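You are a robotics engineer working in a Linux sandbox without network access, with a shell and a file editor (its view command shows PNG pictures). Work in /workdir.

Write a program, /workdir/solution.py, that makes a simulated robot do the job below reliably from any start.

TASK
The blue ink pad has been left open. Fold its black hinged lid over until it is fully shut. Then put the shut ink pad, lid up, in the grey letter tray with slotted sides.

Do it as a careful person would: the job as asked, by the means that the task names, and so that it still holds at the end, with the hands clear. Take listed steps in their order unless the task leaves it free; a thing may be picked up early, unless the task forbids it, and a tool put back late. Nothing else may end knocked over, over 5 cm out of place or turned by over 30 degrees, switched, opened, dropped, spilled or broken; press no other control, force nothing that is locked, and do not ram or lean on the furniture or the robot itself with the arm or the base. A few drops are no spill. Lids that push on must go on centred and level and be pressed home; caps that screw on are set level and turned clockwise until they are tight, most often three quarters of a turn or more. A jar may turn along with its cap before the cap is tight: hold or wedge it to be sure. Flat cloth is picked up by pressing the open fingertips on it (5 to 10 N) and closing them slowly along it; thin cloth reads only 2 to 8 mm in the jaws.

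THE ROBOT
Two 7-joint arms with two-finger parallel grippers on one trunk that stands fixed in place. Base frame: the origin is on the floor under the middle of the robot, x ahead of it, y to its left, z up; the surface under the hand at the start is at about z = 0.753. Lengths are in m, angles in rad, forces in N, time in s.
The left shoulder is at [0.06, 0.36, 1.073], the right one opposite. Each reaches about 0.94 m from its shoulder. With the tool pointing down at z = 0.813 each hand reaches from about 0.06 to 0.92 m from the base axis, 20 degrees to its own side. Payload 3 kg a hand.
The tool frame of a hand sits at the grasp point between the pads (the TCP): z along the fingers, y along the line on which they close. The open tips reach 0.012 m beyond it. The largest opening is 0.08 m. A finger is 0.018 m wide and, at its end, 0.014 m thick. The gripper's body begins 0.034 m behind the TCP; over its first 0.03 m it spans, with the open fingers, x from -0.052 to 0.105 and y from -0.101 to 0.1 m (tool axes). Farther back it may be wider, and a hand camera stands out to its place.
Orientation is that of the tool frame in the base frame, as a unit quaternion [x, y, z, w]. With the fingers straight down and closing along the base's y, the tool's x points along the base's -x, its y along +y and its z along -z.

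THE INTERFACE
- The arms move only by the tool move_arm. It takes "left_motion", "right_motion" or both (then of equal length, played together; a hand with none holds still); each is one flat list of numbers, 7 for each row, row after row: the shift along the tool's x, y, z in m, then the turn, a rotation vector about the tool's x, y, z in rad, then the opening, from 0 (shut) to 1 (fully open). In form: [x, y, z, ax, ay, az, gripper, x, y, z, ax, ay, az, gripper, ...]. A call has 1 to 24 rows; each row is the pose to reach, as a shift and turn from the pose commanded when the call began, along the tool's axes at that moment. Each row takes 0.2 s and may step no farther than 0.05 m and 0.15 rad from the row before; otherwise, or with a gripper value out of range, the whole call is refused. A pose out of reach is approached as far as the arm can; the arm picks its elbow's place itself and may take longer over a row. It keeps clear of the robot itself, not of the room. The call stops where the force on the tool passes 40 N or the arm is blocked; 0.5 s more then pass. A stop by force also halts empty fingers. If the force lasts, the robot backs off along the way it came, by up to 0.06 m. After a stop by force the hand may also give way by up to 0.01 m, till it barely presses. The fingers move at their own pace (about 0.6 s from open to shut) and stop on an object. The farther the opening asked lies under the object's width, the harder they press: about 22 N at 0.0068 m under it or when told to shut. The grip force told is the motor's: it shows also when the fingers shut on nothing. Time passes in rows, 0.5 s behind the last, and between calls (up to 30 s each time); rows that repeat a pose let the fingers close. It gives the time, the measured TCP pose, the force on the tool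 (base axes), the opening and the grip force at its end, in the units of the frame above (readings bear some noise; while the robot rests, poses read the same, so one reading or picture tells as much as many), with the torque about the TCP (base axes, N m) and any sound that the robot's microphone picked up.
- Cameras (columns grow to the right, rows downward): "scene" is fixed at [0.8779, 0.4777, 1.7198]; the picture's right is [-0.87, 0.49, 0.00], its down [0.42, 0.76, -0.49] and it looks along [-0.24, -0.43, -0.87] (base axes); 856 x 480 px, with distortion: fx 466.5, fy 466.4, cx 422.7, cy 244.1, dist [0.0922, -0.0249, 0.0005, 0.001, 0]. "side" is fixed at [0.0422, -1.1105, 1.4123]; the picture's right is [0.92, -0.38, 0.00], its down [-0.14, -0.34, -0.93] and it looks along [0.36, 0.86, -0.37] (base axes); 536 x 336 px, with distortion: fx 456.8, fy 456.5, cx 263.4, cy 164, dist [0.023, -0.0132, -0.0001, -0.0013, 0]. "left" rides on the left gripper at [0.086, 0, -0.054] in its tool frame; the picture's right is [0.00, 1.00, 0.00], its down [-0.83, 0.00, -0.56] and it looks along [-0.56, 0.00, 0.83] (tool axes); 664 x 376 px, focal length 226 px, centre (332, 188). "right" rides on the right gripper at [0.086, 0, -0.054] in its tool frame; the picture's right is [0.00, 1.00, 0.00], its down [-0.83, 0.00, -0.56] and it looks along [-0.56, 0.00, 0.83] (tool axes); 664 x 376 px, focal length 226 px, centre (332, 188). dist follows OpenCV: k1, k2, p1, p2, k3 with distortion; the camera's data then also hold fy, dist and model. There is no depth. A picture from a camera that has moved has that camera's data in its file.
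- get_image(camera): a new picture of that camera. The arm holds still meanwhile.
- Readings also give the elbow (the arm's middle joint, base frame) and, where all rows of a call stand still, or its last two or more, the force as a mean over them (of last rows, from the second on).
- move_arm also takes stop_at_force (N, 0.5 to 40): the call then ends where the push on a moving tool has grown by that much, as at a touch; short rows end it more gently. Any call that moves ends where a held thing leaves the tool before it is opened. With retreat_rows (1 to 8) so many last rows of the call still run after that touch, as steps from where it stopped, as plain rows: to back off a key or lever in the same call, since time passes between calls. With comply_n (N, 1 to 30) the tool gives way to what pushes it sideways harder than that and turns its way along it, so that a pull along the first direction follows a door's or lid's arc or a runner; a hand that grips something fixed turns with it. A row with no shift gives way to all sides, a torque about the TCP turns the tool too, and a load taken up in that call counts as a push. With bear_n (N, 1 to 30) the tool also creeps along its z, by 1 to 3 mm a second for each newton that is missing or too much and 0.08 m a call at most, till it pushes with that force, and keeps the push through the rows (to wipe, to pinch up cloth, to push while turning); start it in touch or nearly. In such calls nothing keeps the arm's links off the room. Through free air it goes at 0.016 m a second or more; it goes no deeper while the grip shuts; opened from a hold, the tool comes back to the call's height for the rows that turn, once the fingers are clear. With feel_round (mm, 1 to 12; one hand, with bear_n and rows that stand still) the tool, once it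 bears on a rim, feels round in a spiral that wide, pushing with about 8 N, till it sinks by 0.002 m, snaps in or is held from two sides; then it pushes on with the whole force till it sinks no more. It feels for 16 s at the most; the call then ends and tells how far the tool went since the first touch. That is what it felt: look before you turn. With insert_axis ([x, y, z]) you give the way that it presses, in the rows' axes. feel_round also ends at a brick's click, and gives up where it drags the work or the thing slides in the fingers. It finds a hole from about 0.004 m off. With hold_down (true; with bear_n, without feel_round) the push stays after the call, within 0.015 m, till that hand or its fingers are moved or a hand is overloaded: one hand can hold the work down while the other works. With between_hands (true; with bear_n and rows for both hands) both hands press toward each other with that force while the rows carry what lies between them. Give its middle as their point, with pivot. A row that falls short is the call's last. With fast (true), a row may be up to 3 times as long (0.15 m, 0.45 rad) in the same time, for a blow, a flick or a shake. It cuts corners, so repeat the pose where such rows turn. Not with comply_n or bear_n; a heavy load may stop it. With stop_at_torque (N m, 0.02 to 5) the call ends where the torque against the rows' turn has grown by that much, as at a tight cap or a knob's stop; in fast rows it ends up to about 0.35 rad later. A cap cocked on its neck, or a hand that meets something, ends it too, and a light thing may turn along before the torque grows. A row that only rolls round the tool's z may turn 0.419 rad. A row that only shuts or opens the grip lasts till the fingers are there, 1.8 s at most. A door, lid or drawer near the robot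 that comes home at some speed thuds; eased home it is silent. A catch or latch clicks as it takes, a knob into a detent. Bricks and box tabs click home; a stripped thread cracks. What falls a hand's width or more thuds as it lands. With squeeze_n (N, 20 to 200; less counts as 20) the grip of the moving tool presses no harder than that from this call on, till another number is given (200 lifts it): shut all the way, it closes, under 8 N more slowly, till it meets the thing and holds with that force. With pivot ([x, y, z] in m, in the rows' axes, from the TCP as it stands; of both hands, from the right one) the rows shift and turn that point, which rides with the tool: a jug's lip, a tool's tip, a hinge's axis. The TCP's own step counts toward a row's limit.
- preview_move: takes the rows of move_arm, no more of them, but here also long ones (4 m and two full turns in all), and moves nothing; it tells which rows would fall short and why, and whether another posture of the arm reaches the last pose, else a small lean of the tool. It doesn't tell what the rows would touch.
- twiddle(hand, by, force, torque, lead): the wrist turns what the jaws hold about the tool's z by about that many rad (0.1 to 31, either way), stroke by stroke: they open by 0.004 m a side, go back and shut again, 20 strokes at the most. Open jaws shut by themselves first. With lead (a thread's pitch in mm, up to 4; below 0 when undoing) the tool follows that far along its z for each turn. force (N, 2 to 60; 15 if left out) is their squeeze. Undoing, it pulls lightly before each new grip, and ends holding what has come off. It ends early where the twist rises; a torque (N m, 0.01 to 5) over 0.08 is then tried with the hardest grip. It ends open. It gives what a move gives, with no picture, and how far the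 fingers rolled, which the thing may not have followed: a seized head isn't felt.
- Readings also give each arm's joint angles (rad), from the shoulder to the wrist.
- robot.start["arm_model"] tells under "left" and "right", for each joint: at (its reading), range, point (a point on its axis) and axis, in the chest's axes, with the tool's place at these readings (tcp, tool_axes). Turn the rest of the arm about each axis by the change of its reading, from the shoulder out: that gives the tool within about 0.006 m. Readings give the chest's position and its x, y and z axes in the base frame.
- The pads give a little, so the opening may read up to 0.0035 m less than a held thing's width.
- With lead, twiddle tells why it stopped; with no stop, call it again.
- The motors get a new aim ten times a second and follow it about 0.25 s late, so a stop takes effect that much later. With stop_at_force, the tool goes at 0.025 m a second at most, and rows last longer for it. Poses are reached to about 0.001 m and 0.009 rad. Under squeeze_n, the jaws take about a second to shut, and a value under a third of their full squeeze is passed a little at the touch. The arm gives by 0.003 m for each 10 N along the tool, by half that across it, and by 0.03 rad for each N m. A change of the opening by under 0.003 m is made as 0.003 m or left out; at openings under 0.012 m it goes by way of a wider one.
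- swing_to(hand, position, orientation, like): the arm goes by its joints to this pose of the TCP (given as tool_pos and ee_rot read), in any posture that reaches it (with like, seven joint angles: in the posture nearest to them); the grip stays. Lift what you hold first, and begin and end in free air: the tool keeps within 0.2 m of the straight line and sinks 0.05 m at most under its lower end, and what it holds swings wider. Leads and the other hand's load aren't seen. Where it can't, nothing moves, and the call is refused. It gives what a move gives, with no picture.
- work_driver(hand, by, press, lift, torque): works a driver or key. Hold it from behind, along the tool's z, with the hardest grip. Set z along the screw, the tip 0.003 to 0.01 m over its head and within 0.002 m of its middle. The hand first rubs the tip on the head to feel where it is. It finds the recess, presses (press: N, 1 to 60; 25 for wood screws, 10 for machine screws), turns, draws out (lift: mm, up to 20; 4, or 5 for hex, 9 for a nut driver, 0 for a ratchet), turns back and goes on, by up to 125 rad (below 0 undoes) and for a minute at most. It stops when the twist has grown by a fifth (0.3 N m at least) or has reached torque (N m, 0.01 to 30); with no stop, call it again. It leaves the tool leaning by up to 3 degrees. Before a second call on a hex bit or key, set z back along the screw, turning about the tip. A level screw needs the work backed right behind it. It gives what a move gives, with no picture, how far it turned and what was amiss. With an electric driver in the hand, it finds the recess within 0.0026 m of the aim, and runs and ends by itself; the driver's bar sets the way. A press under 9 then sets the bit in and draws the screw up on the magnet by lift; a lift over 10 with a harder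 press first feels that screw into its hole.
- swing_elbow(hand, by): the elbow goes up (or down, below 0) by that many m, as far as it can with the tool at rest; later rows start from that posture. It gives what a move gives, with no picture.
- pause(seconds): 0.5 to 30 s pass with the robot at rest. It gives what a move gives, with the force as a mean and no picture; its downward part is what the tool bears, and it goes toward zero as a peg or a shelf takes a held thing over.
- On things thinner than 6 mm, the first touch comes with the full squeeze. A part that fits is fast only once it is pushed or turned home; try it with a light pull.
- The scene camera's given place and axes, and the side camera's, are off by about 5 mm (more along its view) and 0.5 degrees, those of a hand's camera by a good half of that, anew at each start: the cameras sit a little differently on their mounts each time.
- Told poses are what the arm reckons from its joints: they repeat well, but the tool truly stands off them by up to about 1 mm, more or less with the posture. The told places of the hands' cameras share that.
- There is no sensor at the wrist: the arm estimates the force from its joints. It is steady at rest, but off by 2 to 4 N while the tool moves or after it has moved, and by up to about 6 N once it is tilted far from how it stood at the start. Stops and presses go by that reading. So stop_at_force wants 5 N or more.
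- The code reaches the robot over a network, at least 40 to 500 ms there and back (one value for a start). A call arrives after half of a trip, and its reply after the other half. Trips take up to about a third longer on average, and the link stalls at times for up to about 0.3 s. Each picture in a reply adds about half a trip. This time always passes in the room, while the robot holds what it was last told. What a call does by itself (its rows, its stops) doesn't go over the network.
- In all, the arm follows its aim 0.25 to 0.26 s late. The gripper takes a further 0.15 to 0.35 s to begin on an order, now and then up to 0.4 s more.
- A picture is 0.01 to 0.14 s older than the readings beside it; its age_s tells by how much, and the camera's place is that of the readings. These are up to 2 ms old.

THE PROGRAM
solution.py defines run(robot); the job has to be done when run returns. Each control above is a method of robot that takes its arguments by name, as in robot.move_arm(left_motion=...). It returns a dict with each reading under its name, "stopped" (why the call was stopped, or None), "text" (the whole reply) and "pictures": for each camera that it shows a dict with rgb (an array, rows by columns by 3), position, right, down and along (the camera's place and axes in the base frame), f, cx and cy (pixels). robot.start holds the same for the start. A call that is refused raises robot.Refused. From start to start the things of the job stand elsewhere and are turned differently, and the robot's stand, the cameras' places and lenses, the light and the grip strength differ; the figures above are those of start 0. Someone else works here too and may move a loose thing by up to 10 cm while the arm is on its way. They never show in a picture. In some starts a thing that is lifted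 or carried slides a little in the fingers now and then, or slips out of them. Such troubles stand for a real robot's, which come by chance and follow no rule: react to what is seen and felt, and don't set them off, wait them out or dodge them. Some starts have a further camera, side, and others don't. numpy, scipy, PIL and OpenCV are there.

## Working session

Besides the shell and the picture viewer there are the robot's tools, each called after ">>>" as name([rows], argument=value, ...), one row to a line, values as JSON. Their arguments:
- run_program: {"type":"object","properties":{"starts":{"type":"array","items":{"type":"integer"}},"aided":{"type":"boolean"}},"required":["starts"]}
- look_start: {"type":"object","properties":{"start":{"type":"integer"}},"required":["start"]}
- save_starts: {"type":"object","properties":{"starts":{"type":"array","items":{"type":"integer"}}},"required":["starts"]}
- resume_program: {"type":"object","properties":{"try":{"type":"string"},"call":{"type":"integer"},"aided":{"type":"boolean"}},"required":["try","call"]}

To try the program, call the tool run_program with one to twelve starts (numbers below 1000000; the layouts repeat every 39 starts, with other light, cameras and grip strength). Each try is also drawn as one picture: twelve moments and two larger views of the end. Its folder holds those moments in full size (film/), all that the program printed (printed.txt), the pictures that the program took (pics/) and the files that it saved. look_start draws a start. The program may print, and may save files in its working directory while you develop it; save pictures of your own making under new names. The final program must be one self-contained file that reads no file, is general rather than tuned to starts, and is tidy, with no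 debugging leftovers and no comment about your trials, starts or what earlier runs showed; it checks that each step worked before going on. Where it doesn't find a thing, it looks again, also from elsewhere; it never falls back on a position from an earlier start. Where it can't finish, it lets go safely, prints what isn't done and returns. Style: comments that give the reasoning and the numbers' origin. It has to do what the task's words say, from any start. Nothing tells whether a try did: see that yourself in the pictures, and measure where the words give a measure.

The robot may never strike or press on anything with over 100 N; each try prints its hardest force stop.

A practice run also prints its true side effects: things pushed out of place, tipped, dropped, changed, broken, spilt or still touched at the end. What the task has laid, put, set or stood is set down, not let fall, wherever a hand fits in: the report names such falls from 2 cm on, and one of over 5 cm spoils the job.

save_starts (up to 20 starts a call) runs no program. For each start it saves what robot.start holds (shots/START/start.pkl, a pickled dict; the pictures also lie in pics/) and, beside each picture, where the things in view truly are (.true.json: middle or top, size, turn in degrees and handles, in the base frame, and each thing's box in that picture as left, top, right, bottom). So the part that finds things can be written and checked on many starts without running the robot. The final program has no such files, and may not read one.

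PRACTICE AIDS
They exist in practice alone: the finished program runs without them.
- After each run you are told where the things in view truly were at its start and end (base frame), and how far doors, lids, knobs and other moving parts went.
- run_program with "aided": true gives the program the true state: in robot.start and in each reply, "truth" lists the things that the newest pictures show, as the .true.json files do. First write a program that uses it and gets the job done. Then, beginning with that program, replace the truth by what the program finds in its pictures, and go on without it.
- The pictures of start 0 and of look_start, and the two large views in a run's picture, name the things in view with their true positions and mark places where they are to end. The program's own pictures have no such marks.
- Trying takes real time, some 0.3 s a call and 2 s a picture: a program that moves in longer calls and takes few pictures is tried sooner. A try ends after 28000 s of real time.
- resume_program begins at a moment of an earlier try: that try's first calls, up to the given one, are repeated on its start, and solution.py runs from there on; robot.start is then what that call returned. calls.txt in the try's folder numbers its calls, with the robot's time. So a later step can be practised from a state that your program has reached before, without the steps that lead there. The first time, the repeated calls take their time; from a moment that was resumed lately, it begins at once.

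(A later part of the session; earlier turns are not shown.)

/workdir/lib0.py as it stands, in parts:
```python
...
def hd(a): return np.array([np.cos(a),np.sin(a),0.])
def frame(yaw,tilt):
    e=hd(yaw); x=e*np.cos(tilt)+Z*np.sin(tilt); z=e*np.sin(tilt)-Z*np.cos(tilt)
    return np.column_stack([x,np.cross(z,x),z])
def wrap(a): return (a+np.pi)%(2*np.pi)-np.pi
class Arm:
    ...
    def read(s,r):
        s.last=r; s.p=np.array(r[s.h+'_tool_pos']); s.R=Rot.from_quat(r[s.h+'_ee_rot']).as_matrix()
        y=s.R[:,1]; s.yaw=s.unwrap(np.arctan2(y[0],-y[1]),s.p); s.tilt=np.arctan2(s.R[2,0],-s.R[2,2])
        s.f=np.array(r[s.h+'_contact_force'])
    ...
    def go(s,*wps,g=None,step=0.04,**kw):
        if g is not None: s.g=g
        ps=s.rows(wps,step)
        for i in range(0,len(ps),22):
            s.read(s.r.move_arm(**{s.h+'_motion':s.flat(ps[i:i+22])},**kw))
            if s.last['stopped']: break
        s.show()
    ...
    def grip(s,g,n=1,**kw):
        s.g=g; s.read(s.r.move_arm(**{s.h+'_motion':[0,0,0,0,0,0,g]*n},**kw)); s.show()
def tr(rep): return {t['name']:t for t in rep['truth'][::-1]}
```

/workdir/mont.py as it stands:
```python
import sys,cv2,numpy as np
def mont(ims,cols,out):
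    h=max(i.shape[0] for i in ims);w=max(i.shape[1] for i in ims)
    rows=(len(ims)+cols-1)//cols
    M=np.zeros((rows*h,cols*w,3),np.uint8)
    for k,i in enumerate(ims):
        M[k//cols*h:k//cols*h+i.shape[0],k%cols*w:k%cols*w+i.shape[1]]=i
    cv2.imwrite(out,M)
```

>>> run_program(starts=[2], aided=true)

```text
start 2: the program ran to its end; ended at 97 s after 147 calls; force stops 0; side effects: none; picture: runs/004_start2/film.png
truly, at the start (base frame, m): ink pad lid middle [0.455, -0.117, 0.789], turned to 125.2 degrees (shut 0.0, open 178.0); ink pad middle [0.394, -0.097, 0.76], turned -109.0 degrees; letter tray top [0.855, 0.123, 0.757], turned -175.0 degrees; rubber stamp middle [0.536, 0.098, 0.792], turned -98.0 degrees; pencil middle [0.588, -0.271, 0.757], turned -94.0 degrees; eraser middle [0.655, -0.324, 0.758], turned -158.0 degrees; pen middle [0.548, -0.262, 0.758], turned -103.0 degrees; paper scrap middle [0.516, -0.363, 0.756], turned -178.0 degrees; white tub middle [0.645, -0.484, 0.803], turned -174.0 degrees; paper scrap middle [0.736, -0.356, 0.754], turned -138.0 degrees; loose order slip middle [0.658, 0.207, 0.753], its own corners [[0.618, 0.257, 0.753], [0.623, 0.153, 0.753], [0.697, 0.156, 0.753], [0.692, 0.261, 0.753]], 100% lying open; marker pen middle [0.814, -0.293, 0.762], turned -163.0 degrees; loose job slip middle [0.555, -0.032, 0.753], its own corners [[0.518, 0.021, 0.753], [0.518, -0.084, 0.753], [0.592, -0.084, 0.753], [0.592, 0.021, 0.753]], 100% lying open; slip pad middle [0.659, 0.002, 0.757], turned -83.0 degrees; punch lever middle [0.859, -0.132, 0.808], turned to -0.0 degrees (shut 0.0, open 17.0); punch pins middle [0.87, -0.132, 0.786], slid to -0.0 (shut 0.0, open 0.009)
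truly, at the end (base frame, m): ink pad lid middle [0.388, -0.094, 0.769], turned to -0.0 degrees (shut 0.0, open 178.0); ink pad middle [0.388, -0.094, 0.76], turned -109.0 degrees; letter tray top [0.856, 0.121, 0.757], turned -175.0 degrees; letter tray middle [0.856, 0.121, 0.785], turned -175.0 degrees; loose order slip middle [0.658, 0.207, 0.753], its own corners [[0.618, 0.257, 0.753], [0.623, 0.153, 0.753], [0.697, 0.156, 0.753], [0.692, 0.261, 0.753]], 100% lying open; slip pad middle [0.659, 0.002, 0.757], turned -83.0 degrees; punch lever middle [0.859, -0.132, 0.808], turned to -0.0 degrees (shut 0.0, open 17.0); punch pins middle [0.87, -0.132, 0.786], slid to -0.0 (shut 0.0, open 0.009); hole punch middle [0.861, -0.132, 0.773], turned -86.0 degrees; rubber stamp middle [0.536, 0.098, 0.792], turned -98.0 degrees; loose job slip middle [0.555, -0.032, 0.753], its own corners [[0.518, 0.021, 0.753], [0.518, -0.084, 0.753], [0.592, -0.084, 0.753], [0.592, 0.021, 0.753]], 100% lying open; glue stick middle [0.967, -0.228, 0.801], turned -178.0 degrees; paper scrap middle [0.516, -0.363, 0.756], turned -178.0 degrees; paper scrap middle [0.508, -0.679, 0.754], turned -179.0 degrees; marker pen middle [0.814, -0.293, 0.762], turned -163.0 degrees; white tub middle [0.645, -0.484, 0.803], turned -174.0 degrees
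truly, parts that move: ink pad lid turns from 0 (shut) to 178 (open) degrees: 125.2 at the start, -0 to 125.2 on the way, -0 at the end; punch lever turns from 0 (shut) to 17 (open) degrees: -0 at the start, -0 to -0 on the way, -0 at the end; punch pins slides from 0 (shut) to 9 (open) mm: -0 at the start, -0 to -0 on the way, -0 at the end
62.5 left [ 0.3863 -0.0948  0.77  ] [71.4 25.4] F [ 0.8 -0.1 -1.1] T [0.11, 0.07, 0.12] 0.08 0.0 [1.389, 0.71, -0.374, 1.922, -0.11, 0.852, -0.747] []
64.3 left [ 0.3863 -0.0947  0.77  ] [71.3 25.3] F [ 1.   0.1 -1.2] T [0.1, 0.08, 0.13] 0.0717 37.4 [1.389, 0.71, -0.374, 1.922, -0.11, 0.852, -0.747] []
65.7 left [ 0.3861 -0.0943  0.8893] [71. 25.] F [ 0.2  0.3 -0.7] T [-0.16, 0.03, 0.06] 0.0218 0.1 [1.41, 0.459, -0.398, 1.957, -0.183, 1.051, -0.761] ['stopped in row 3 (left hand): the held thing left the tool; the commanded pose is now the measured one']
{'name': 'ink pad', 'centre': [0.388, -0.094, 0.76], 'size': [0.11, 0.072, 0.014], 'yaw': -109.0, 'tilt': 0, 'foot_top_z': [0.753, 0.767]}
69.5 left [0.4496 0.1001 1.0003] [180.1  25. ] F [ 1.3  1.2 -1.2] T [-0.08, 0.23, -0.02] 0.0 28.9 [1.21, 0.091, -0.716, 2.131, 0.262, 1.344, 0.375] []
73.6 right [ 0.4503 -0.0607  1.0083] [270.1 -44.8] F [ 0.2 -0.6  0.5] T [-0.35, -0.06, 0.21] 0.08 0.0 [1.379, -0.248, -0.829, 2.553, 1.019, 0.565, -1.881] []
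{'name': 'ink pad', 'centre': [0.388, -0.094, 0.76], 'size': [0.11, 0.072, 0.014], 'yaw': -109.0, 'tilt': 0, 'foot_top_z': [0.753, 0.767]}
78.0 right [ 0.3493 -0.4998  1.1002] [179.8  -0. ] F [ 1.3  1.1 -0.7] T [-0.31, 0.07, -0.05] 0.08 0.1 [-0.284, -0.761, -0.143, 2.669, -0.106, 1.23, -0.349] []
84.2 left [0.8355 0.1206 0.8568] [ 5.3 25. ] F [ 0.8  0.6 -1.3] T [-0.18, -0.02, 0.03] 0.0 28.7 [0.38, 0.934, -0.094, 1.332, -0.216, 0.487, -2.538] []
{'name': 'ink pad', 'centre': [0.388, -0.094, 0.76], 'size': [0.11, 0.072, 0.014], 'yaw': -109.0, 'tilt': 0, 'foot_top_z': [0.753, 0.767]}
88.0 left [0.8349 0.121  0.7831] [ 4.8 25. ] F [ 1.3 -0.6 -1. ] T [-0.03, 0.05, 0.05] 0.0 28.8 [0.389, 1.084, -0.115, 1.264, -0.197, 0.405, -2.534] []
92.3 left [0.8351 0.1214 0.7725] [ 4.9 24.7] F [-0.6  0.7  0.2] T [-0.2, 0.08, 0.1] 0.0 29.1 [0.391, 1.11, -0.119, 1.241, -0.202, 0.408, -2.529] ["stopped in row 19 (left hand): the force on the tool changed by as much as was asked; the commanded pose now lies on the row's line, as far along as the tool got"]
93.9 left [0.8352 0.1216 0.7727] [ 4.9 24.7] F [0.3 0.3 0.2] T [-0.16, 0.08, 0.1] 0.0797 0.0 [0.391, 1.11, -0.117, 1.243, -0.202, 0.407, -2.529] []
96.4 left [0.834  0.1212 0.8566] [ 5.4 25.1] F [ 0.4  0.6 -1.9] T [-0.07, -0.05, -0.06] 0.0797 0.1 [0.38, 0.929, -0.094, 1.344, -0.216, 0.482, -2.536] []
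{'name': 'ink pad', 'centre': [0.388, -0.094, 0.76], 'size': [0.11, 0.072, 0.014], 'yaw': -109.0, 'tilt': 0, 'foot_top_z': [0.753, 0.767]}
```

```bash
cd /workdir; cut -c1-330 runs/004_start2/printed.txt | head -38; ls runs/004_start2/pics/*.png;  python3 -c "
from mont import *
import glob
f=sorted(glob.glob('runs/004_start2/pics/*.png'))[4:]
ims=[]
for n in f:
    i=cv2.imread(n)
    g=(255*(i/255.)**0.6).astype(np.uint8); cv2.putText(g,n[-13:],(5,20),0,.6,(0,255,255),2); ims.append(g)
mont([ims[k] for k in [0,1,2,3,10,11,12,-1]],2,'v/m0.png')
"
```

```text
2.0 right [ 0.4501 -0.0989  0.9999] [ 1.799e+02 -1.000e-01] F [ 1.7 -1.2 -0.6] T [0.29, 0.16, -0.04] 0.08 0.1 [0.278, -0.147, 0.311, 2.426, 0.054, 0.855, 0.552] []
6.2 left [0.4493 0.0605 1.0797] [ 90.  -44.9] F [ 1.5  2.2 -0.9] T [-0.04, 0.17, 0.13] 0.08 0.0 [1.147, -0.368, -0.602, 2.525, 0.805, 0.651, -1.627] []
9.5 right [ 0.4504 -0.0804  1.0001] [ 2.703e+02 -2.000e-01] F [ 0.5 -0.4  1.4] T [0.11, 0.05, -0.04] 0.08 0.2 [0.393, -0.11, 0.225, 2.391, 0.044, 0.86, -0.988] []
12.8 right [ 0.3468 -0.5001  1.1001] [179.7  -0.3] F [ 0.4  1.7 -1.3] T [-0.28, -0.03, -0.14] 0.08 0.0 [-0.288, -0.771, -0.147, 2.676, -0.101, 1.23, -0.353] []
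17.2 left [0.7762 0.1154 0.9588] [ 4.8 25.1] F [-1.1  1.9 -0.2] T [-0.24, -0.1, -0.02] 0.08 0.0 [0.546, 0.604, -0.232, 1.653, -0.124, 0.506, -2.581] []
0 0.805 left hand would fall short: row 1 (row 1: the arm is stretched; short by 0.005 m and 0.017 rad; no clear posture reaches the last pose from here; it does with the tool turned by [0.052, -0.524, 0.0] rad about the base axes)
15 0.8500000000000001 left hand would fall short: row 1 (row 1: the arm is stretched; short by 0.006 m and 0.0 rad; no clear posture reaches the last pose from here)
25 0.8750000000000001 left hand would fall short: row 1 (row 1: the arm is stretched; short by 0.011 m and 0.0 rad; no clear posture reaches the last pose from here)
35 0.8900000000000001 left hand would fall short: row 1 (row 1: the arm is stretched; short by 0.009 m and 0.0 rad; no clear posture reaches the last pose from here)
45 0.8950000000000001 left hand would fall short: row 1 (row 1: the arm is stretched; short by 0.003 m and 0.0 rad; no clear posture reaches the last pose from here)
{'stopped': None, 'text': 'every row is in reach', 'every row is in reach': '', 'pictures': {}}
26.8 left [0.8253 0.1206 0.8362] [ 4.9 25.1] F [-0.6  0.6 -1.7] T [-0.1, -0.16, 0.02] 0.08 0.1 [0.466, 0.948, -0.195, 1.386, -0.082, 0.424, -2.602] []
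33.2 left [ 0.5079 -0.1374  0.9437] [161.1  -0.4] F [-0.3  1.6 -0.2] T [-0.18, 0.01, 0.01] 0.08 0.1 [1.353, 0.579, -0.602, 1.702, 0.382, 0.974, 0.279] []
34.0 left [ 0.5079 -0.1372  0.9433] [160.9  -0.2] F [-0.9  1.2 -0.1] T [-0.15, -0.01, 0.05] 0.08 0.0 [1.351, 0.579, -0.6, 1.702, 0.382, 0.976, 0.276] []
35.6 left [ 0.5079 -0.1372  0.9434] [160.8  -0.2] F [-0.8  1.3 -0.1] T [-0.16, 0.01, 0.05] 0.04 0.1 [1.351, 0.579, -0.602, 1.702, 0.382, 0.976, 0.276] []
36.9 left [ 0.5079 -0.1372  0.9434] [160.8  -0.2] F [-0.7  1.3 -0.3] T [-0.15, 0.01, 0.05] 0.0 28.8 [1.351, 0.579, -0.602, 1.702, 0.382, 0.976, 0.276] []
38.4 left [ 0.5099 -0.1369  0.8177] [ 1.609e+02 -1.000e-01] F [0.5 0.9 0.4] T [-0.07, 0.02, -0.08] 0.0 28.7 [1.281, 0.789, -0.506, 1.698, 0.508, 0.785, 0.202] []
43.0 left [ 0.3802 -0.0925  0.7887] [ 1.609e+02 -1.000e-01] F [ 1.9  0.5 -1.1] T [-0.07, 0.18, 0.03] 0.0 28.2 [1.471, 0.586, -0.475, 2.159, 0.545, 0.51, 0.246] []
{'name': 'ink pad lid', 'centre': [0.386, -0.094, 0.772], 'handles': [[0.352, -0.082, 0.773]], 'moves': 'turns', 'axis': [0.32, 0.95, 0.0], 'pivot': [0.421, -0.106, 0.763], 'now': 4.8, 'shut_open': [0.0, 178.0]}
45.2 left [ 0.3797 -0.0928  0.786 ] [1.612e+02 1.000e-01] F [0.8 0.  2.1] T [0.06, -0.01, 0.02] 0.0 29.1 [1.47, 0.593, -0.473, 2.154, 0.545, 0.515, 0.255] ["stopped in row 8 (left hand): the force on the tool changed by as much as was asked; the commanded pose now lies on the row's line, as far along as the tool got"]
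{'name': 'ink pad lid', 'centre': [0.386, -0.094, 0.771], 'handles': [[0.352, -0.082, 0.77]], 'moves': 'turns', 'axis': [0.33, 0.95, 0.0], 'pivot': [0.421, -0.106, 0.763], 'now': 2.7, 'shut_open': [0.0, 178.0]}
46.9 left [ 0.3799 -0.0927  0.7855] [161.2   0.2] F [0.2 0.9 4.9] T [0.08, 0.03, 0.07] 0.0 28.5 [1.468, 0.595, -0.471, 2.154, 0.545, 0.515, 0.253] []
{'name': 'ink pad lid', 'centre': [0.386, -0.094, 0.771], 'handles': [[0.352, -0.082, 0.769]], 'moves': 'turns', 'axis': [0.33, 0.95, 0.0], 'pivot': [0.421, -0.106, 0.763], 'now': 2.2, 'shut_open': [0.0, 178.0]}
48.5 left [ 0.38   -0.0931  0.7837] [1.612e+02 1.000e-01] F [-1.4  4.   9.8] T [-0.13, 0.18, 0.05] 0.0 29.1 [1.464, 0.6, -0.468, 2.152, 0.548, 0.508, 0.251] ['heard: click']
{'name': 'ink pad lid', 'centre': [0.386, -0.094, 0.769], 'handles': [[0.352, -0.082, 0.767]], 'moves': 'turns', 'axis': [0.33, 0.95, 0.0], 'pivot': [0.421, -0.106, 0.763], 'now': -0.0, 'shut_open': [0.0, 178.0]}
50.1 left [ 0.3805 -0.0935  0.7834] [ 1.612e+02 -1.000e-01] F [-1.7  4.5 17.8] T [-0.07, 0.17, 0.06] 0.0 28.5 [1.461, 0.6, -0.464, 2.15, 0.55, 0.506, 0.25] []
{'name': 'ink pad lid', 'centre': [0.387, -0.094, 0.769], 'handles': [[0.353, -0.083, 0.767]], 'moves': 'turns', 'axis': [0.32, 0.95, 0.0], 'pivot': [0.422, -0.106, 0.763], 'now': -0.0, 'shut_open': [0.0, 178.0]}
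51.1 left [ 0.3805 -0.0926  0.815 ] [1.612e+02 1.000e-01] F [ 0.8 -0.7 -0.3] T [0.04, 0.18, -0.03] 0.0 29.0 [1.497, 0.525, -0.515, 2.175, 0.483, 0.557, 0.295] []
54.4 left [ 0.3862 -0.0939  0.8035] [70.6 25.1] F [ 0.1 -0.6 -0.5] T [0.06, -0.02, 0.06] 0.08 0.1 [1.408, 0.637, -0.394, 1.944, -0.117, 0.899, -0.771] []
58.1 left [ 0.3856 -0.0945  0.7751] [70.9 24.7] F [ 0.5 -0.3  0.8] T [-0.11, 0.11, 0.13] 0.08 0.0 [1.391, 0.693, -0.375, 1.936, -0.108, 0.843, -0.759] []
61.7 left [ 0.3862 -0.0946  0.7678] [70.9 24.7] F [ 0.5 -0.1  0.8] T [-0.03, 0.03, 0.15] 0.08 0.0 [1.386, 0.709, -0.37, 1.93, -0.106, 0.833, -0.757] ["stopped in row 15 (left hand): the force on the tool changed by as much as was asked; the commanded pose now lies on the row's line, as far along as the tool got"]
62.5 left [ 0.3863 -0.0948  0.77  ] [71.4 25.4] F [ 0.8 -0.1 -1.1] T [0.11, 0.07, 0.12] 0.08 0.0 [1.389, 0.71, -0.374, 1.922, -0.11, 0.852, -0.747] []
64.3 left [ 0.3863 -0.0947  0.77  ] [71.3 25.3] F [ 1.   0.1 -1.2] T [0.1, 0.08, 0.13] 0.0717 37.4 [1.389, 0.71, -0.374, 1.922, -0.11, 0.852, -0.747] []
65.7 left [ 0.3861 -0.0943  0.8893] [71. 25.] F [ 0.2  0.3 -0.7] T [-0.16, 0.03, 0.06] 0.0218 0.1 [1.41, 0.459, -0.398, 1.957, -0.183, 1.051, -0.761] ['stopped in row 3 (left hand): the held thing left the tool; the commanded pose is now the measured one']
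{'name': 'ink pad', 'centre': [0.388, -0.094, 0.76], 'size': [0.11, 0.072, 0.014], 'yaw': -109.0, 'tilt': 0, 'foot_top_z': [0.753, 0.767]}
69.5 left [0.4496 0.1001 1.0003] [180.1  25. ] F [ 1.3  1.2 -1.2] T [-0.08, 0.23, -0.02] 0.0 28.9 [1.21, 0.091, -0.716, 2.131, 0.262, 1.344, 0.375] []
73.6 right [ 0.4503 -0.0607  1.0083] [270.1 -44.8] F [ 0.2 -0.6  0.5] T [-0.35, -0.06, 0.21] 0.08 0.0 [1.379, -0.248, -0.829, 2.553, 1.019, 0.565, -1.881] []
{'name': 'ink pad', 'centre': [0.388, -0.094, 0.76], 'size': [0.11, 0.072, 0.014], 'yaw': -109.0, 'tilt': 0, 'foot_top_z': [0.753, 0.767]}
runs/004_start2/pics/000_left.png
runs/004_start2/pics/000_right.png
runs/004_start2/pics/000_scene.png
runs/004_start2/pics/000_side.png
runs/004_start2/pics/004_left.png
runs/004_start2/pics/006_left.png
runs/004_start2/pics/010_left.png
runs/004_start2/pics/112_left.png
runs/004_start2/pics/117_left.png
runs/004_start2/pics/119_left.png
runs/004_start2/pics/122_left.png
runs/004_start2/pics/126_left.png
runs/004_start2/pics/128_left.png
runs/004_start2/pics/134_left.png
runs/004_start2/pics/137_left.png
runs/004_start2/pics/142_left.png
runs/004_start2/pics/145_left.png
runs/004_start2/pics/149_right.png
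runs/004_start2/pics/155_left.png
runs/004_start2/pics/161_left.png
```

View /workdir/v/m0.png

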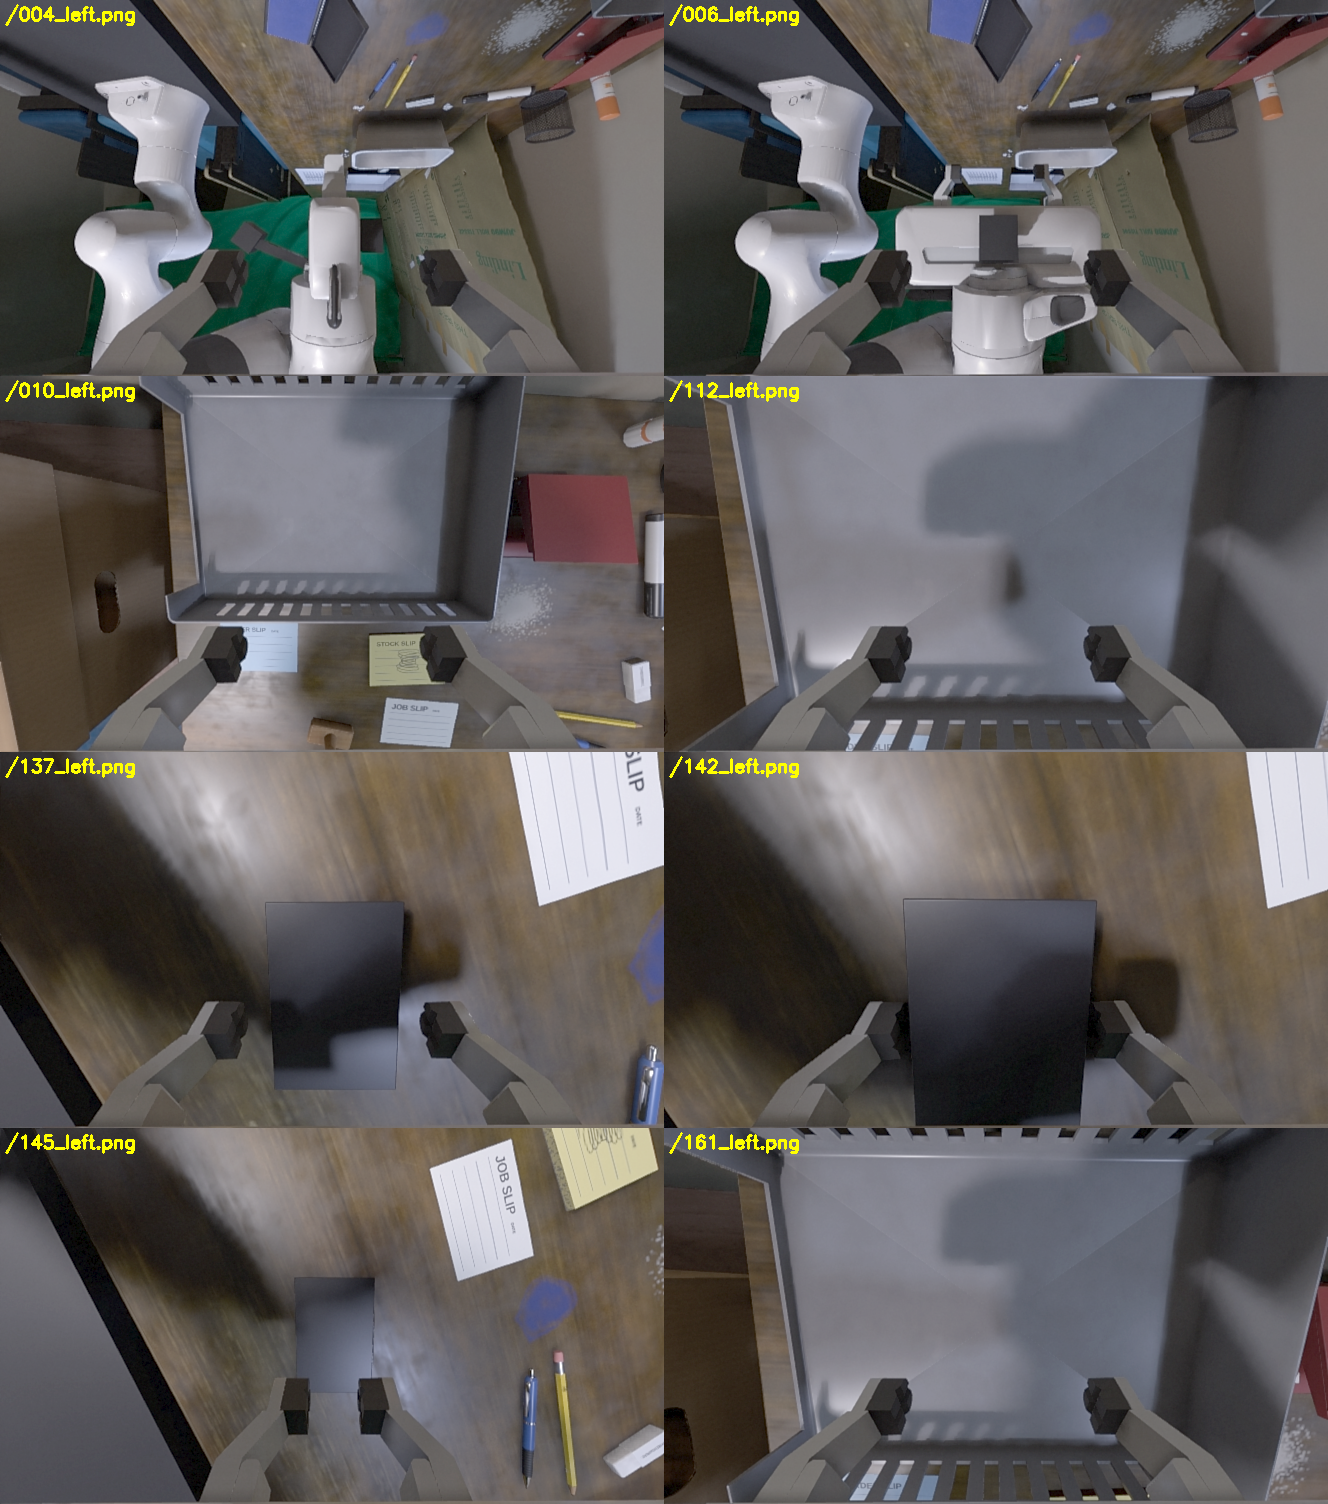

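```bash
cd /workdir; python3 -c "
from mont import *
def c(n,x,y,w,h,k):
    i=cv2.imread(f'runs/004_start2/pics/{n}.png')[y:y+h,x:x+w]
    return cv2.resize((255*(i/255.)**0.5).astype(np.uint8),None,fx=k,fy=k,interpolation=cv2.INTER_CUBIC)
mont([c('004_left',220,140,180,150,3),c('006_left',280,150,108,90,5),c('112_left',160,230,108,90,5),c('149_right',240,130,180,150,3),c('119_left',260,230,108,90,5),c('142_left',180,230,108,90,5)],3,'v/m0.png')
"; sed -n 120,140p runs/004_start2/calls.txt
```

```text
120 45.2 s move_arm
121 45.3 s get_image
122 46.9 s move_arm
123 48.5 s move_arm
124 50.1 s move_arm
125 51.1 s move_arm
126 51.2 s get_image
127 54.4 s move_arm
128 54.5 s get_image
129 58.1 s move_arm
130 61.7 s move_arm
131 62.5 s move_arm
132 62.6 s get_image
133 64.3 s move_arm
134 65.7 s move_arm
135 65.8 s get_image
136 69.5 s move_arm
137 73.6 s move_arm
138 73.7 s get_image
139 78.0 s move_arm
140 83.1 s move_arm
```

View /workdir/v/m0.png

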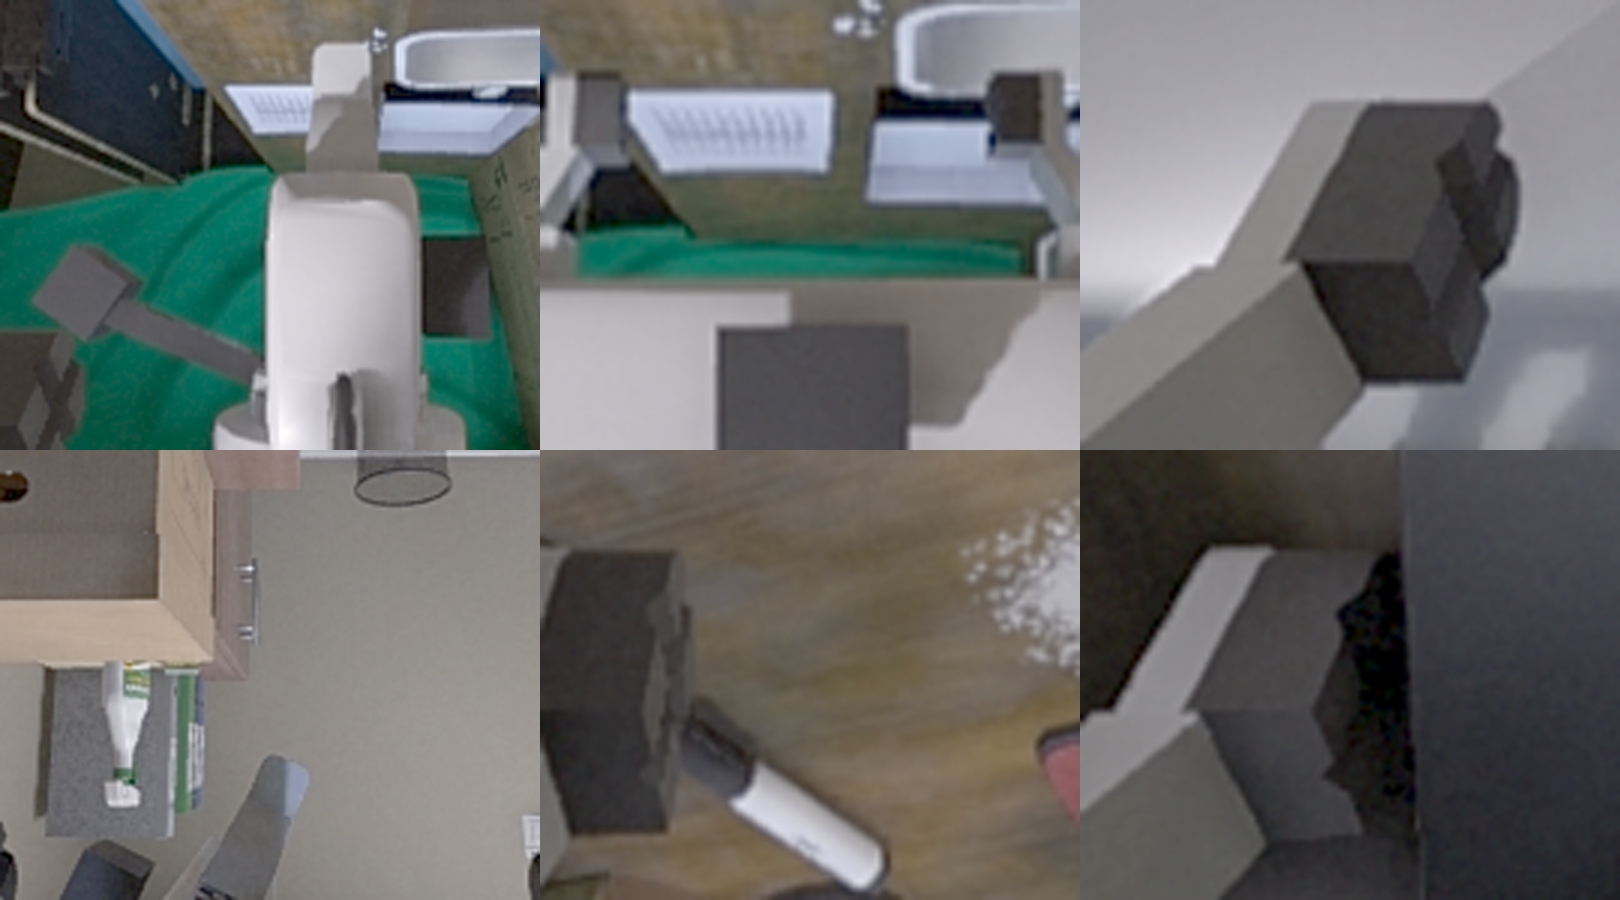

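```bash
cd /workdir; cat lib0.py > solution.py; cat >> solution.py <<'E'
def run(robot):
    L=Arm(robot,'left'); d=np.radians
    def pad(): 
        t=tr(L.last); print('   ',t.get('ink pad'),t.get('ink pad lid',{}).get('now'))
    robot.get_image(camera='left')
    p0=L.p.copy(); yaw=L.yaw
    L.grip(0,squeeze_n=40)
    for dz in (0.003,0.01,0.02,0.04,0.08,0.12):
        L.go((p0+dz*Z,yaw,d(25)),step=0.005); pad()
    L.go((p0,yaw,d(25)),step=0.005,stop_at_force=6); pad()
    L.grip(1); pad()
    L.grip(0,3,squeeze_n=200); pad()
    L.go((p0+0.12*Z,yaw,d(25))); pad()
    robot.get_image(camera='left')
    L.read(robot.pause(seconds=10)); pad()
E
python3 -c "
import json,numpy as np
c=json.load(open('runs/004_start2/pics/004_left.json'))
for n,(u,v),y in [('tip',(340,43),-0.099+0.05),('blk lo',(490,237),-0.099+0.018),('blk hi',(490,337),-0.099+0.018),('cam lo',(75,247),-0.099+0.012),('cam out',(33,297),-0.099+0.012),('hand',(415,200),0.0)]:
    u=220+u/3-.33;v=140+v/3-.33
    d=np.array(c['along'])+np.array(c['right'])*(u-332)/226+np.array(c['down'])*(v-188)/226
    p=np.array(c['position']);print(n,(p+d*(y-p[1])/d[1]-[0.4501,-0.0989,1.0]).round(4))
"
```

```text
tip [ 0.0006  0.0499 -0.0146]
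blk lo [0.0536 0.0179 0.0454]
blk hi [0.0523 0.0179 0.0794]
cam lo [-0.0943  0.0119  0.0491]
cam out [-0.1079  0.0119  0.0667]
hand [0.0182 0.0989 0.0412]
```

>>> resume_program(try="runs/004_start2", call=131, aided=true)

```text
start 2: the program ran to its end; ended at 95 s after 15 calls; force stops 0; side effects: ink pad lid is still touched; picture: runs/005_start2/film.png
truly, at the start (base frame, m): ink pad lid middle [0.455, -0.117, 0.789], turned to 125.2 degrees (shut 0.0, open 178.0); ink pad middle [0.394, -0.097, 0.76], turned -109.0 degrees; letter tray top [0.855, 0.123, 0.757], turned -175.0 degrees; rubber stamp middle [0.536, 0.098, 0.792], turned -98.0 degrees; pencil middle [0.588, -0.271, 0.757], turned -94.0 degrees; eraser middle [0.655, -0.324, 0.758], turned -158.0 degrees; pen middle [0.548, -0.262, 0.758], turned -103.0 degrees; paper scrap middle [0.516, -0.363, 0.756], turned -178.0 degrees; white tub middle [0.645, -0.484, 0.803], turned -174.0 degrees; paper scrap middle [0.736, -0.356, 0.754], turned -138.0 degrees; loose order slip middle [0.658, 0.207, 0.753], its own corners [[0.618, 0.257, 0.753], [0.623, 0.153, 0.753], [0.697, 0.156, 0.753], [0.692, 0.261, 0.753]], 100% lying open; marker pen middle [0.814, -0.293, 0.762], turned -163.0 degrees; loose job slip middle [0.555, -0.032, 0.753], its own corners [[0.518, 0.021, 0.753], [0.518, -0.084, 0.753], [0.592, -0.084, 0.753], [0.592, 0.021, 0.753]], 100% lying open; slip pad middle [0.659, 0.002, 0.757], turned -83.0 degrees; punch lever middle [0.859, -0.132, 0.808], turned to -0.0 degrees (shut 0.0, open 17.0); punch pins middle [0.87, -0.132, 0.786], slid to -0.0 (shut 0.0, open 0.009)
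truly, at the end (base frame, m): ink pad lid middle [0.385, -0.094, 0.88], turned to 0.0 degrees (shut 0.0, open 178.0); ink pad middle [0.385, -0.094, 0.87], turned -110.0 degrees; letter tray top [0.855, 0.123, 0.757], turned -175.0 degrees; loose job slip middle [0.555, -0.032, 0.753], its own corners [[0.518, 0.021, 0.753], [0.518, -0.084, 0.753], [0.592, -0.084, 0.753], [0.592, 0.021, 0.753]], 100% lying open; rubber stamp middle [0.536, 0.098, 0.792], turned -98.0 degrees; pen middle [0.548, -0.262, 0.758], turned -103.0 degrees; pencil middle [0.588, -0.271, 0.757], turned -94.0 degrees; slip pad middle [0.659, 0.002, 0.757], turned -83.0 degrees; paper scrap middle [0.516, -0.363, 0.756], turned -178.0 degrees; eraser middle [0.655, -0.324, 0.758], turned -158.0 degrees; paper scrap middle [0.508, -0.679, 0.754], turned -179.0 degrees; loose order slip middle [0.658, 0.207, 0.753], its own corners [[0.618, 0.257, 0.753], [0.623, 0.153, 0.753], [0.697, 0.156, 0.753], [0.692, 0.261, 0.753]], 100% lying open; white tub middle [0.645, -0.484, 0.803], turned -174.0 degrees; paper scrap middle [0.489, -0.725, 0.755], turned 162.0 degrees; paper scrap middle [0.513, -0.717, 0.756], turned -169.0 degrees
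truly, parts that move: ink pad lid turns from 0 (shut) to 178 (open) degrees: 125.2 at the start, -0 to 125.2 on the way, 0 at the end; punch lever turns from 0 (shut) to 17 (open) degrees: -0 at the start, -0 to -0 on the way, -0 at the end; punch pins slides from 0 (shut) to 9 (open) mm: -0 at the start, -0 to -0 on the way, -0 at the end
0.014], 'yaw': -109.0, 'tilt': 0, 'foot_top_z': [0.764, 0.779]} 0.0
68.9 left [ 0.3864 -0.0943  0.8096] [71.3 25. ] F [ 0.7  0.3 -2.3] T [-0.09, -0.03, 0.06] 0.0714 35.3 [1.395, 0.621, -0.382, 1.946, -0.131, 0.911, -0.756] []
    {'name': 'ink pad', 'centre': [0.386, -0.094, 0.79], 'size': [0.11, 0.072, 0.014], 'yaw': -109.0, 'tilt': 0, 'foot_top_z': [0.783, 0.797]} 0.0
71.3 left [ 0.3864 -0.0944  0.8498] [71.3 25. ] F [ 1.3 -0.6 -2.8] T [-0.07, 0.1, 0.07] 0.0714 35.3 [1.401, 0.538, -0.389, 1.953, -0.157, 0.983, -0.757] []
    {'name': 'ink pad', 'centre': [0.386, -0.095, 0.83], 'size': [0.11, 0.072, 0.014], 'yaw': -109.0, 'tilt': 0, 'foot_top_z': [0.823, 0.837]} 0.0
73.7 left [ 0.3856 -0.0955  0.8901] [71.3 25.4] F [ 0.6 -0.3 -2.4] T [0.03, -0.03, 0.02] 0.0714 35.8 [1.412, 0.461, -0.396, 1.95, -0.187, 1.059, -0.752] []
    {'name': 'ink pad', 'centre': [0.386, -0.095, 0.871], 'size': [0.11, 0.072, 0.014], 'yaw': -109.0, 'tilt': 1, 'foot_top_z': [0.863, 0.878]} 0.0
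79.9 left [ 0.3864 -0.095   0.7792] [71.6 24.8] F [ 1.1 -0.4 -1.6] T [-0.04, 0.05, 0.1] 0.0714 35.3 [1.386, 0.686, -0.37, 1.932, -0.113, 0.857, -0.745] ["stopped in row 3 (left hand): the force on the tool changed by as much as was asked; the commanded pose now lies on the row's line, as far along as the tool got"]
    {'name': 'ink pad', 'centre': [0.386, -0.095, 0.76], 'size': [0.11, 0.072, 0.014], 'yaw': -109.0, 'tilt': 0, 'foot_top_z': [0.753, 0.767]} -0.0
80.9 left [ 0.3863 -0.095   0.7791] [71.6 24.8] F [ 0.3 -0.5 -1.5] T [-0.01, 0.09, -0.03] 0.08 0.1 [1.386, 0.686, -0.372, 1.934, -0.113, 0.857, -0.745] []
    {'name': 'ink pad', 'centre': [0.385, -0.094, 0.76], 'size': [0.11, 0.072, 0.014], 'yaw': -109.0, 'tilt': 0, 'foot_top_z': [0.753, 0.767]} -0.0
82.8 left [ 0.3863 -0.095   0.7792] [71.6 24.8] F [ 0.2  0.4 -0.3] T [0.01, 0.03, 0.05] 0.0714 37.4 [1.386, 0.686, -0.37, 1.934, -0.113, 0.857, -0.745] []
    {'name': 'ink pad', 'centre': [0.386, -0.095, 0.76], 'size': [0.11, 0.072, 0.014], 'yaw': -109.0, 'tilt': 0, 'foot_top_z': [0.753, 0.767]} 0.0
84.2 left [ 0.386  -0.0935  0.8904] [70.9 25.1] F [ 1.2  0.2 -2.6] T [0.0, 0.03, 0.11] 0.0714 37.3 [1.403, 0.457, -0.391, 1.955, -0.187, 1.058, -0.763] []
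    {'name': 'ink pad', 'centre': [0.386, -0.094, 0.871], 'size': [0.11, 0.072, 0.014], 'yaw': -110.0, 'tilt': 0, 'foot_top_z': [0.863, 0.878]} 0.0
    {'name': 'ink pad', 'centre': [0.385, -0.094, 0.87], 'size': [0.11, 0.072, 0.014], 'yaw': -110.0, 'tilt': 0, 'foot_top_z': [0.863, 0.878]} 0.0
```

```bash
cd /workdir; cut -c1-170 runs/005_start2/printed.txt | head -9
```

```text
64.3 left [ 0.3862 -0.0945  0.7698] [71.3 25.3] F [ 1.6  0.3 -1.6] T [-0.03, 0.13, 0.16] 0.0717 36.9 [1.389, 0.71, -0.374, 1.922, -0.11, 0.852, -0.745] []
65.1 left [ 0.386  -0.0946  0.7729] [71.3 25.3] F [ 0.6  0.2 -2.7] T [0.05, -0.04, 0.08] 0.0717 37.1 [1.391, 0.703, -0.374, 1.925, -0.112, 0.855, -0.747] []
    {'name': 'ink pad', 'centre': [0.386, -0.094, 0.763], 'size': [0.11, 0.072, 0.014], 'yaw': -109.0, 'tilt': 0, 'foot_top_z': [0.756, 0.77]} 0.0
66.2 left [ 0.3866 -0.0943  0.779 ] [71.4 25. ] F [-0.7  0.5  1.8] T [0.07, -0.12, 0.07] 0.0714 36.4 [1.388, 0.688, -0.374, 1.93, -0.11, 0.862, -0.754] []
    {'name': 'ink pad', 'centre': [0.386, -0.094, 0.76], 'size': [0.11, 0.072, 0.014], 'yaw': -109.0, 'tilt': 0, 'foot_top_z': [0.753, 0.767]} 0.0
67.5 left [ 0.3856 -0.0941  0.7907] [71.3 24.7] F [ 0.9  0.  -2. ] T [-0.03, 0.03, -0.01] 0.0714 35.6 [1.393, 0.658, -0.377, 1.946, -0.12, 0.869, -0.75] []
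    {'name': 'ink pad', 'centre': [0.385, -0.094, 0.771], 'size': [0.11, 0.072, 0.014], 'yaw': -109.0, 'tilt': 0, 'foot_top_z': [0.764, 0.779]} 0.0
68.9 left [ 0.3864 -0.0943  0.8096] [71.3 25. ] F [ 0.7  0.3 -2.3] T [-0.09, -0.03, 0.06] 0.0714 35.3 [1.395, 0.621, -0.382, 1.946, -0.131, 0.911, -0.756] []
    {'name': 'ink pad', 'centre': [0.386, -0.094, 0.79], 'size': [0.11, 0.072, 0.014], 'yaw': -109.0, 'tilt': 0, 'foot_top_z': [0.783, 0.797]} 0.0
```

```bash
cd /workdir; cat lib0.py > solution.py; cat >> solution.py <<'E'
d=np.radians
LOG=[]
def stretch(a,p,yaw,tilt):
    z=frame(yaw,tilt)[:,2]; q=a.sh-(p-0.207*z); ax=q@z
    return np.hypot(ax,np.linalg.norm(q-ax*z)-0.088)
def cost(a,poses,lim=0.69):
    c=0
    for p,yaw,t in poses:
        s=stretch(a,p,yaw,t); roll=abs(wrap(yaw-(np.arctan2(*(p-a.sh)[1::-1])+np.pi-a.sg*0.785)))
        if s>lim or s<0.26 or roll>2.5: return np.inf
        c=max(c,((s-0.5)/0.2)**2+(roll/2.5)**4)
    return c
def run(robot):
    try: job(robot)
    finally: pickle.dump(LOG,open('log.pkl','wb'))
def job(robot):
    L=Arm(robot,'left');R=Arm(robot,'right'); T={}
    def look(cam,tag):
        r=robot.get_image(camera=cam); T.update(tr(r)); a={'left':L,'right':R}.get(cam)
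        LOG.append(dict(tag=tag,cam=cam,pic=r['pictures'][cam],truth=dict(T),tool=(a.p,a.R,a.last[cam+'_opening']) if a else None))
        P=T['ink pad']; print('  LOOK',tag,P['centre'],P['yaw'],P['tilt'],T['ink pad lid']['now'],T['letter tray'].get('top'))
    def pad():
        P=T['ink pad']; c=np.array(P['centre']); c[2]=P['foot_top_z'][0]; yaw=d(P['yaw']); return c,yaw,hd(yaw),hd(yaw+np.pi/2)
    def use(a,c):
        o=R if a is L else L
        for az in d(np.arange(0,80,15)):
            q=o.sh+0.33*hd(o.sg*az); q[2]=1.15
            if np.linalg.norm((q-c)[:2])>0.45: break
        if np.linalg.norm(o.p-q)>0.02:
            up=o.p.copy(); up[2]=max(up[2],0.93)
            o.go((up,o.yaw,o.tilt),(q,np.pi+o.sg*az,0))
    def over(a,p,yaw,t,h=0.9,**kw):
        up=a.p.copy(); up[2]=max(up[2],h); q=p.copy(); q[2]=max(q[2],h)
        a.go((up,a.yaw,a.tilt),(q,yaw,t),(p,yaw,t),**kw)
    T.update(tr(robot.start))
    for cam,p in robot.start['pictures'].items():
        a={'left':L,'right':R}.get(cam)
        LOG.append(dict(tag='start',cam=cam,pic=p,truth=dict(T),tool=(a.p,a.R,0.08) if a else None))
    c,yaw,u,v=pad()
    def lookpose(a,c):
        az=np.arctan2(*(c-a.sh)[1::-1]); return (c+0.03*hd(az)+0.17*Z,az+np.pi,d(15))
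    a=min((L,R),key=lambda a:cost(a,[lookpose(a,c)])-0.5*(a is L))
    use(a,c); over(a,*lookpose(a,c)); look(a.h,'open1')
    for k in range(4):
        c,yaw,u,v=pad(); H=c+0.037*v+0.0096*Z
        def poses(py): return [(H+0.075*v+0.13*Z,py,d(20)),(H+0.075*v+0.055*Z,py,0),(c-0.02*v+0.03*Z,py,0)]
        a,py=min([(b,yaw+s*np.pi/2) for b in (L,R) for s in (-1,1)],key=lambda o:cost(o[0],poses(o[1]))-0.5*(o[0] is a)+0.3*(o[1]>yaw))
        use(a,c); over(a,*poses(py)[0],g=0.3); look(a.h,'open2')
        if np.linalg.norm(pad()[0]-c)>0.005: continue
        a.go(poses(py)[1],step=0.005,stop_at_force=7); look(a.h,'open3')
        if np.linalg.norm(pad()[0]-c)<0.005: break
    def tcp(a):
        a=np.radians(a); dd=-v*np.cos(a)+Z*np.sin(a); n=v*np.sin(a)+Z*np.cos(a)
        q=H+0.073*dd+0.007*n-0.011*Z if a>np.pi/2 else H+0.062*dd+0.007*n
        return q+0.009*v+0.012*Z
    a.go(*[(tcp(x),py,0) for x in range(125,5,-7)],step=0.012,stop_at_force=10)
    a.go((tcp(0)-0.006*Z,py,0),step=0.0008,stop_at_force=6)
    for n in (10,17,24,30):
        a.grip(a.g,5,bear_n=n)
        if 'click' in a.last['text']: break
    a.go((a.p+0.05*Z,py,0)); a.go((c+0.12*Z,py,d(25)),g=1); look(a.h,'shut1'); look('scene','shut1')
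    G=d(33)
    Y=T['letter tray']; tc=np.array(Y['top'] if 'top' in Y else Y['centre']); tc[2]=c[2]+0.004; ty=d(Y['yaw'])
    if np.cos(ty)<0: ty+=np.pi
    def spot(a):
        best=(-1,None)
        for x in np.arange(-0.04,0.021,0.002):
            for y in np.arange(-0.06,0.061,0.005):
                p=tc+x*hd(ty)+y*hd(ty+np.pi/2)+0.017*Z
                s=stretch(a,p,ty,G)
                if s<0.712:
                    m=min(x+0.122-0.089,0.165-0.101-abs(y),0.03)-0.1*s+0.0712
                    if m>best[0]: best=(m,p)
        return best
    print('spots',spot(L),spot(R))
    for k in range(5):
        c,yaw,u,v=pad()
        a,gy=min([(b,yaw+s*np.pi) for b in (L,R) for s in (0,1)],key=lambda o:cost(o[0],[(c+0.017*Z,o[1],G),(c+0.13*Z,o[1],G)],0.70)+5*(spot(o[0])[0]<0.005))
        use(a,c); over(a,c+0.11*Z,gy,G,g=1); look(a.h,'shut2')
        a.go((c+0.042*Z,gy,G),step=0.015); look(a.h,'shut3')
        if np.linalg.norm(pad()[0]-c)>0.002: continue
        a.go((c+0.036*Z,gy,G),(c+0.0175*Z,gy,G),step=0.0015,stop_at_force=6)
        a.grip(0,squeeze_n=200)
        a.go((c+0.135*Z,gy,G),step=0.015); look(a.h,'held')
        if a.last[a.h+'_opening']<0.06 or a.last['stopped']: a.grip(1); continue
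        m,p=spot(a); py=ty
        if m<0.005:
            o=R if a is L else L; az=np.arctan2(*(c-o.sh)[1::-1]); p=c-0.08*hd(az)+0.017*Z; py=az
        a.go((p+0.12*Z,py,G),step=0.025); look(a.h,'carried'); look('scene','carried')
        if a.last[a.h+'_opening']<0.06 or a.last['stopped']: a.grip(1); continue
        a.go((p+0.015*Z,py,G),step=0.005,stop_at_force=6)
        a.go((p-0.008*Z,py,G),step=0.001,stop_at_force=5)
        a.grip(1,2)
        a.go((a.p+0.03*Z,py,G),step=0.008)
        a.go((p+0.15*Z,py,G),step=0.02); look(a.h,'placed')
        if m>=0.005: break
    a.go((p+0.22*Z-0.1*hd(py),py,G)); look(a.h,'end'); look('scene','end')
E
cp solution.py aided1.py
```

```text
(no output)
```

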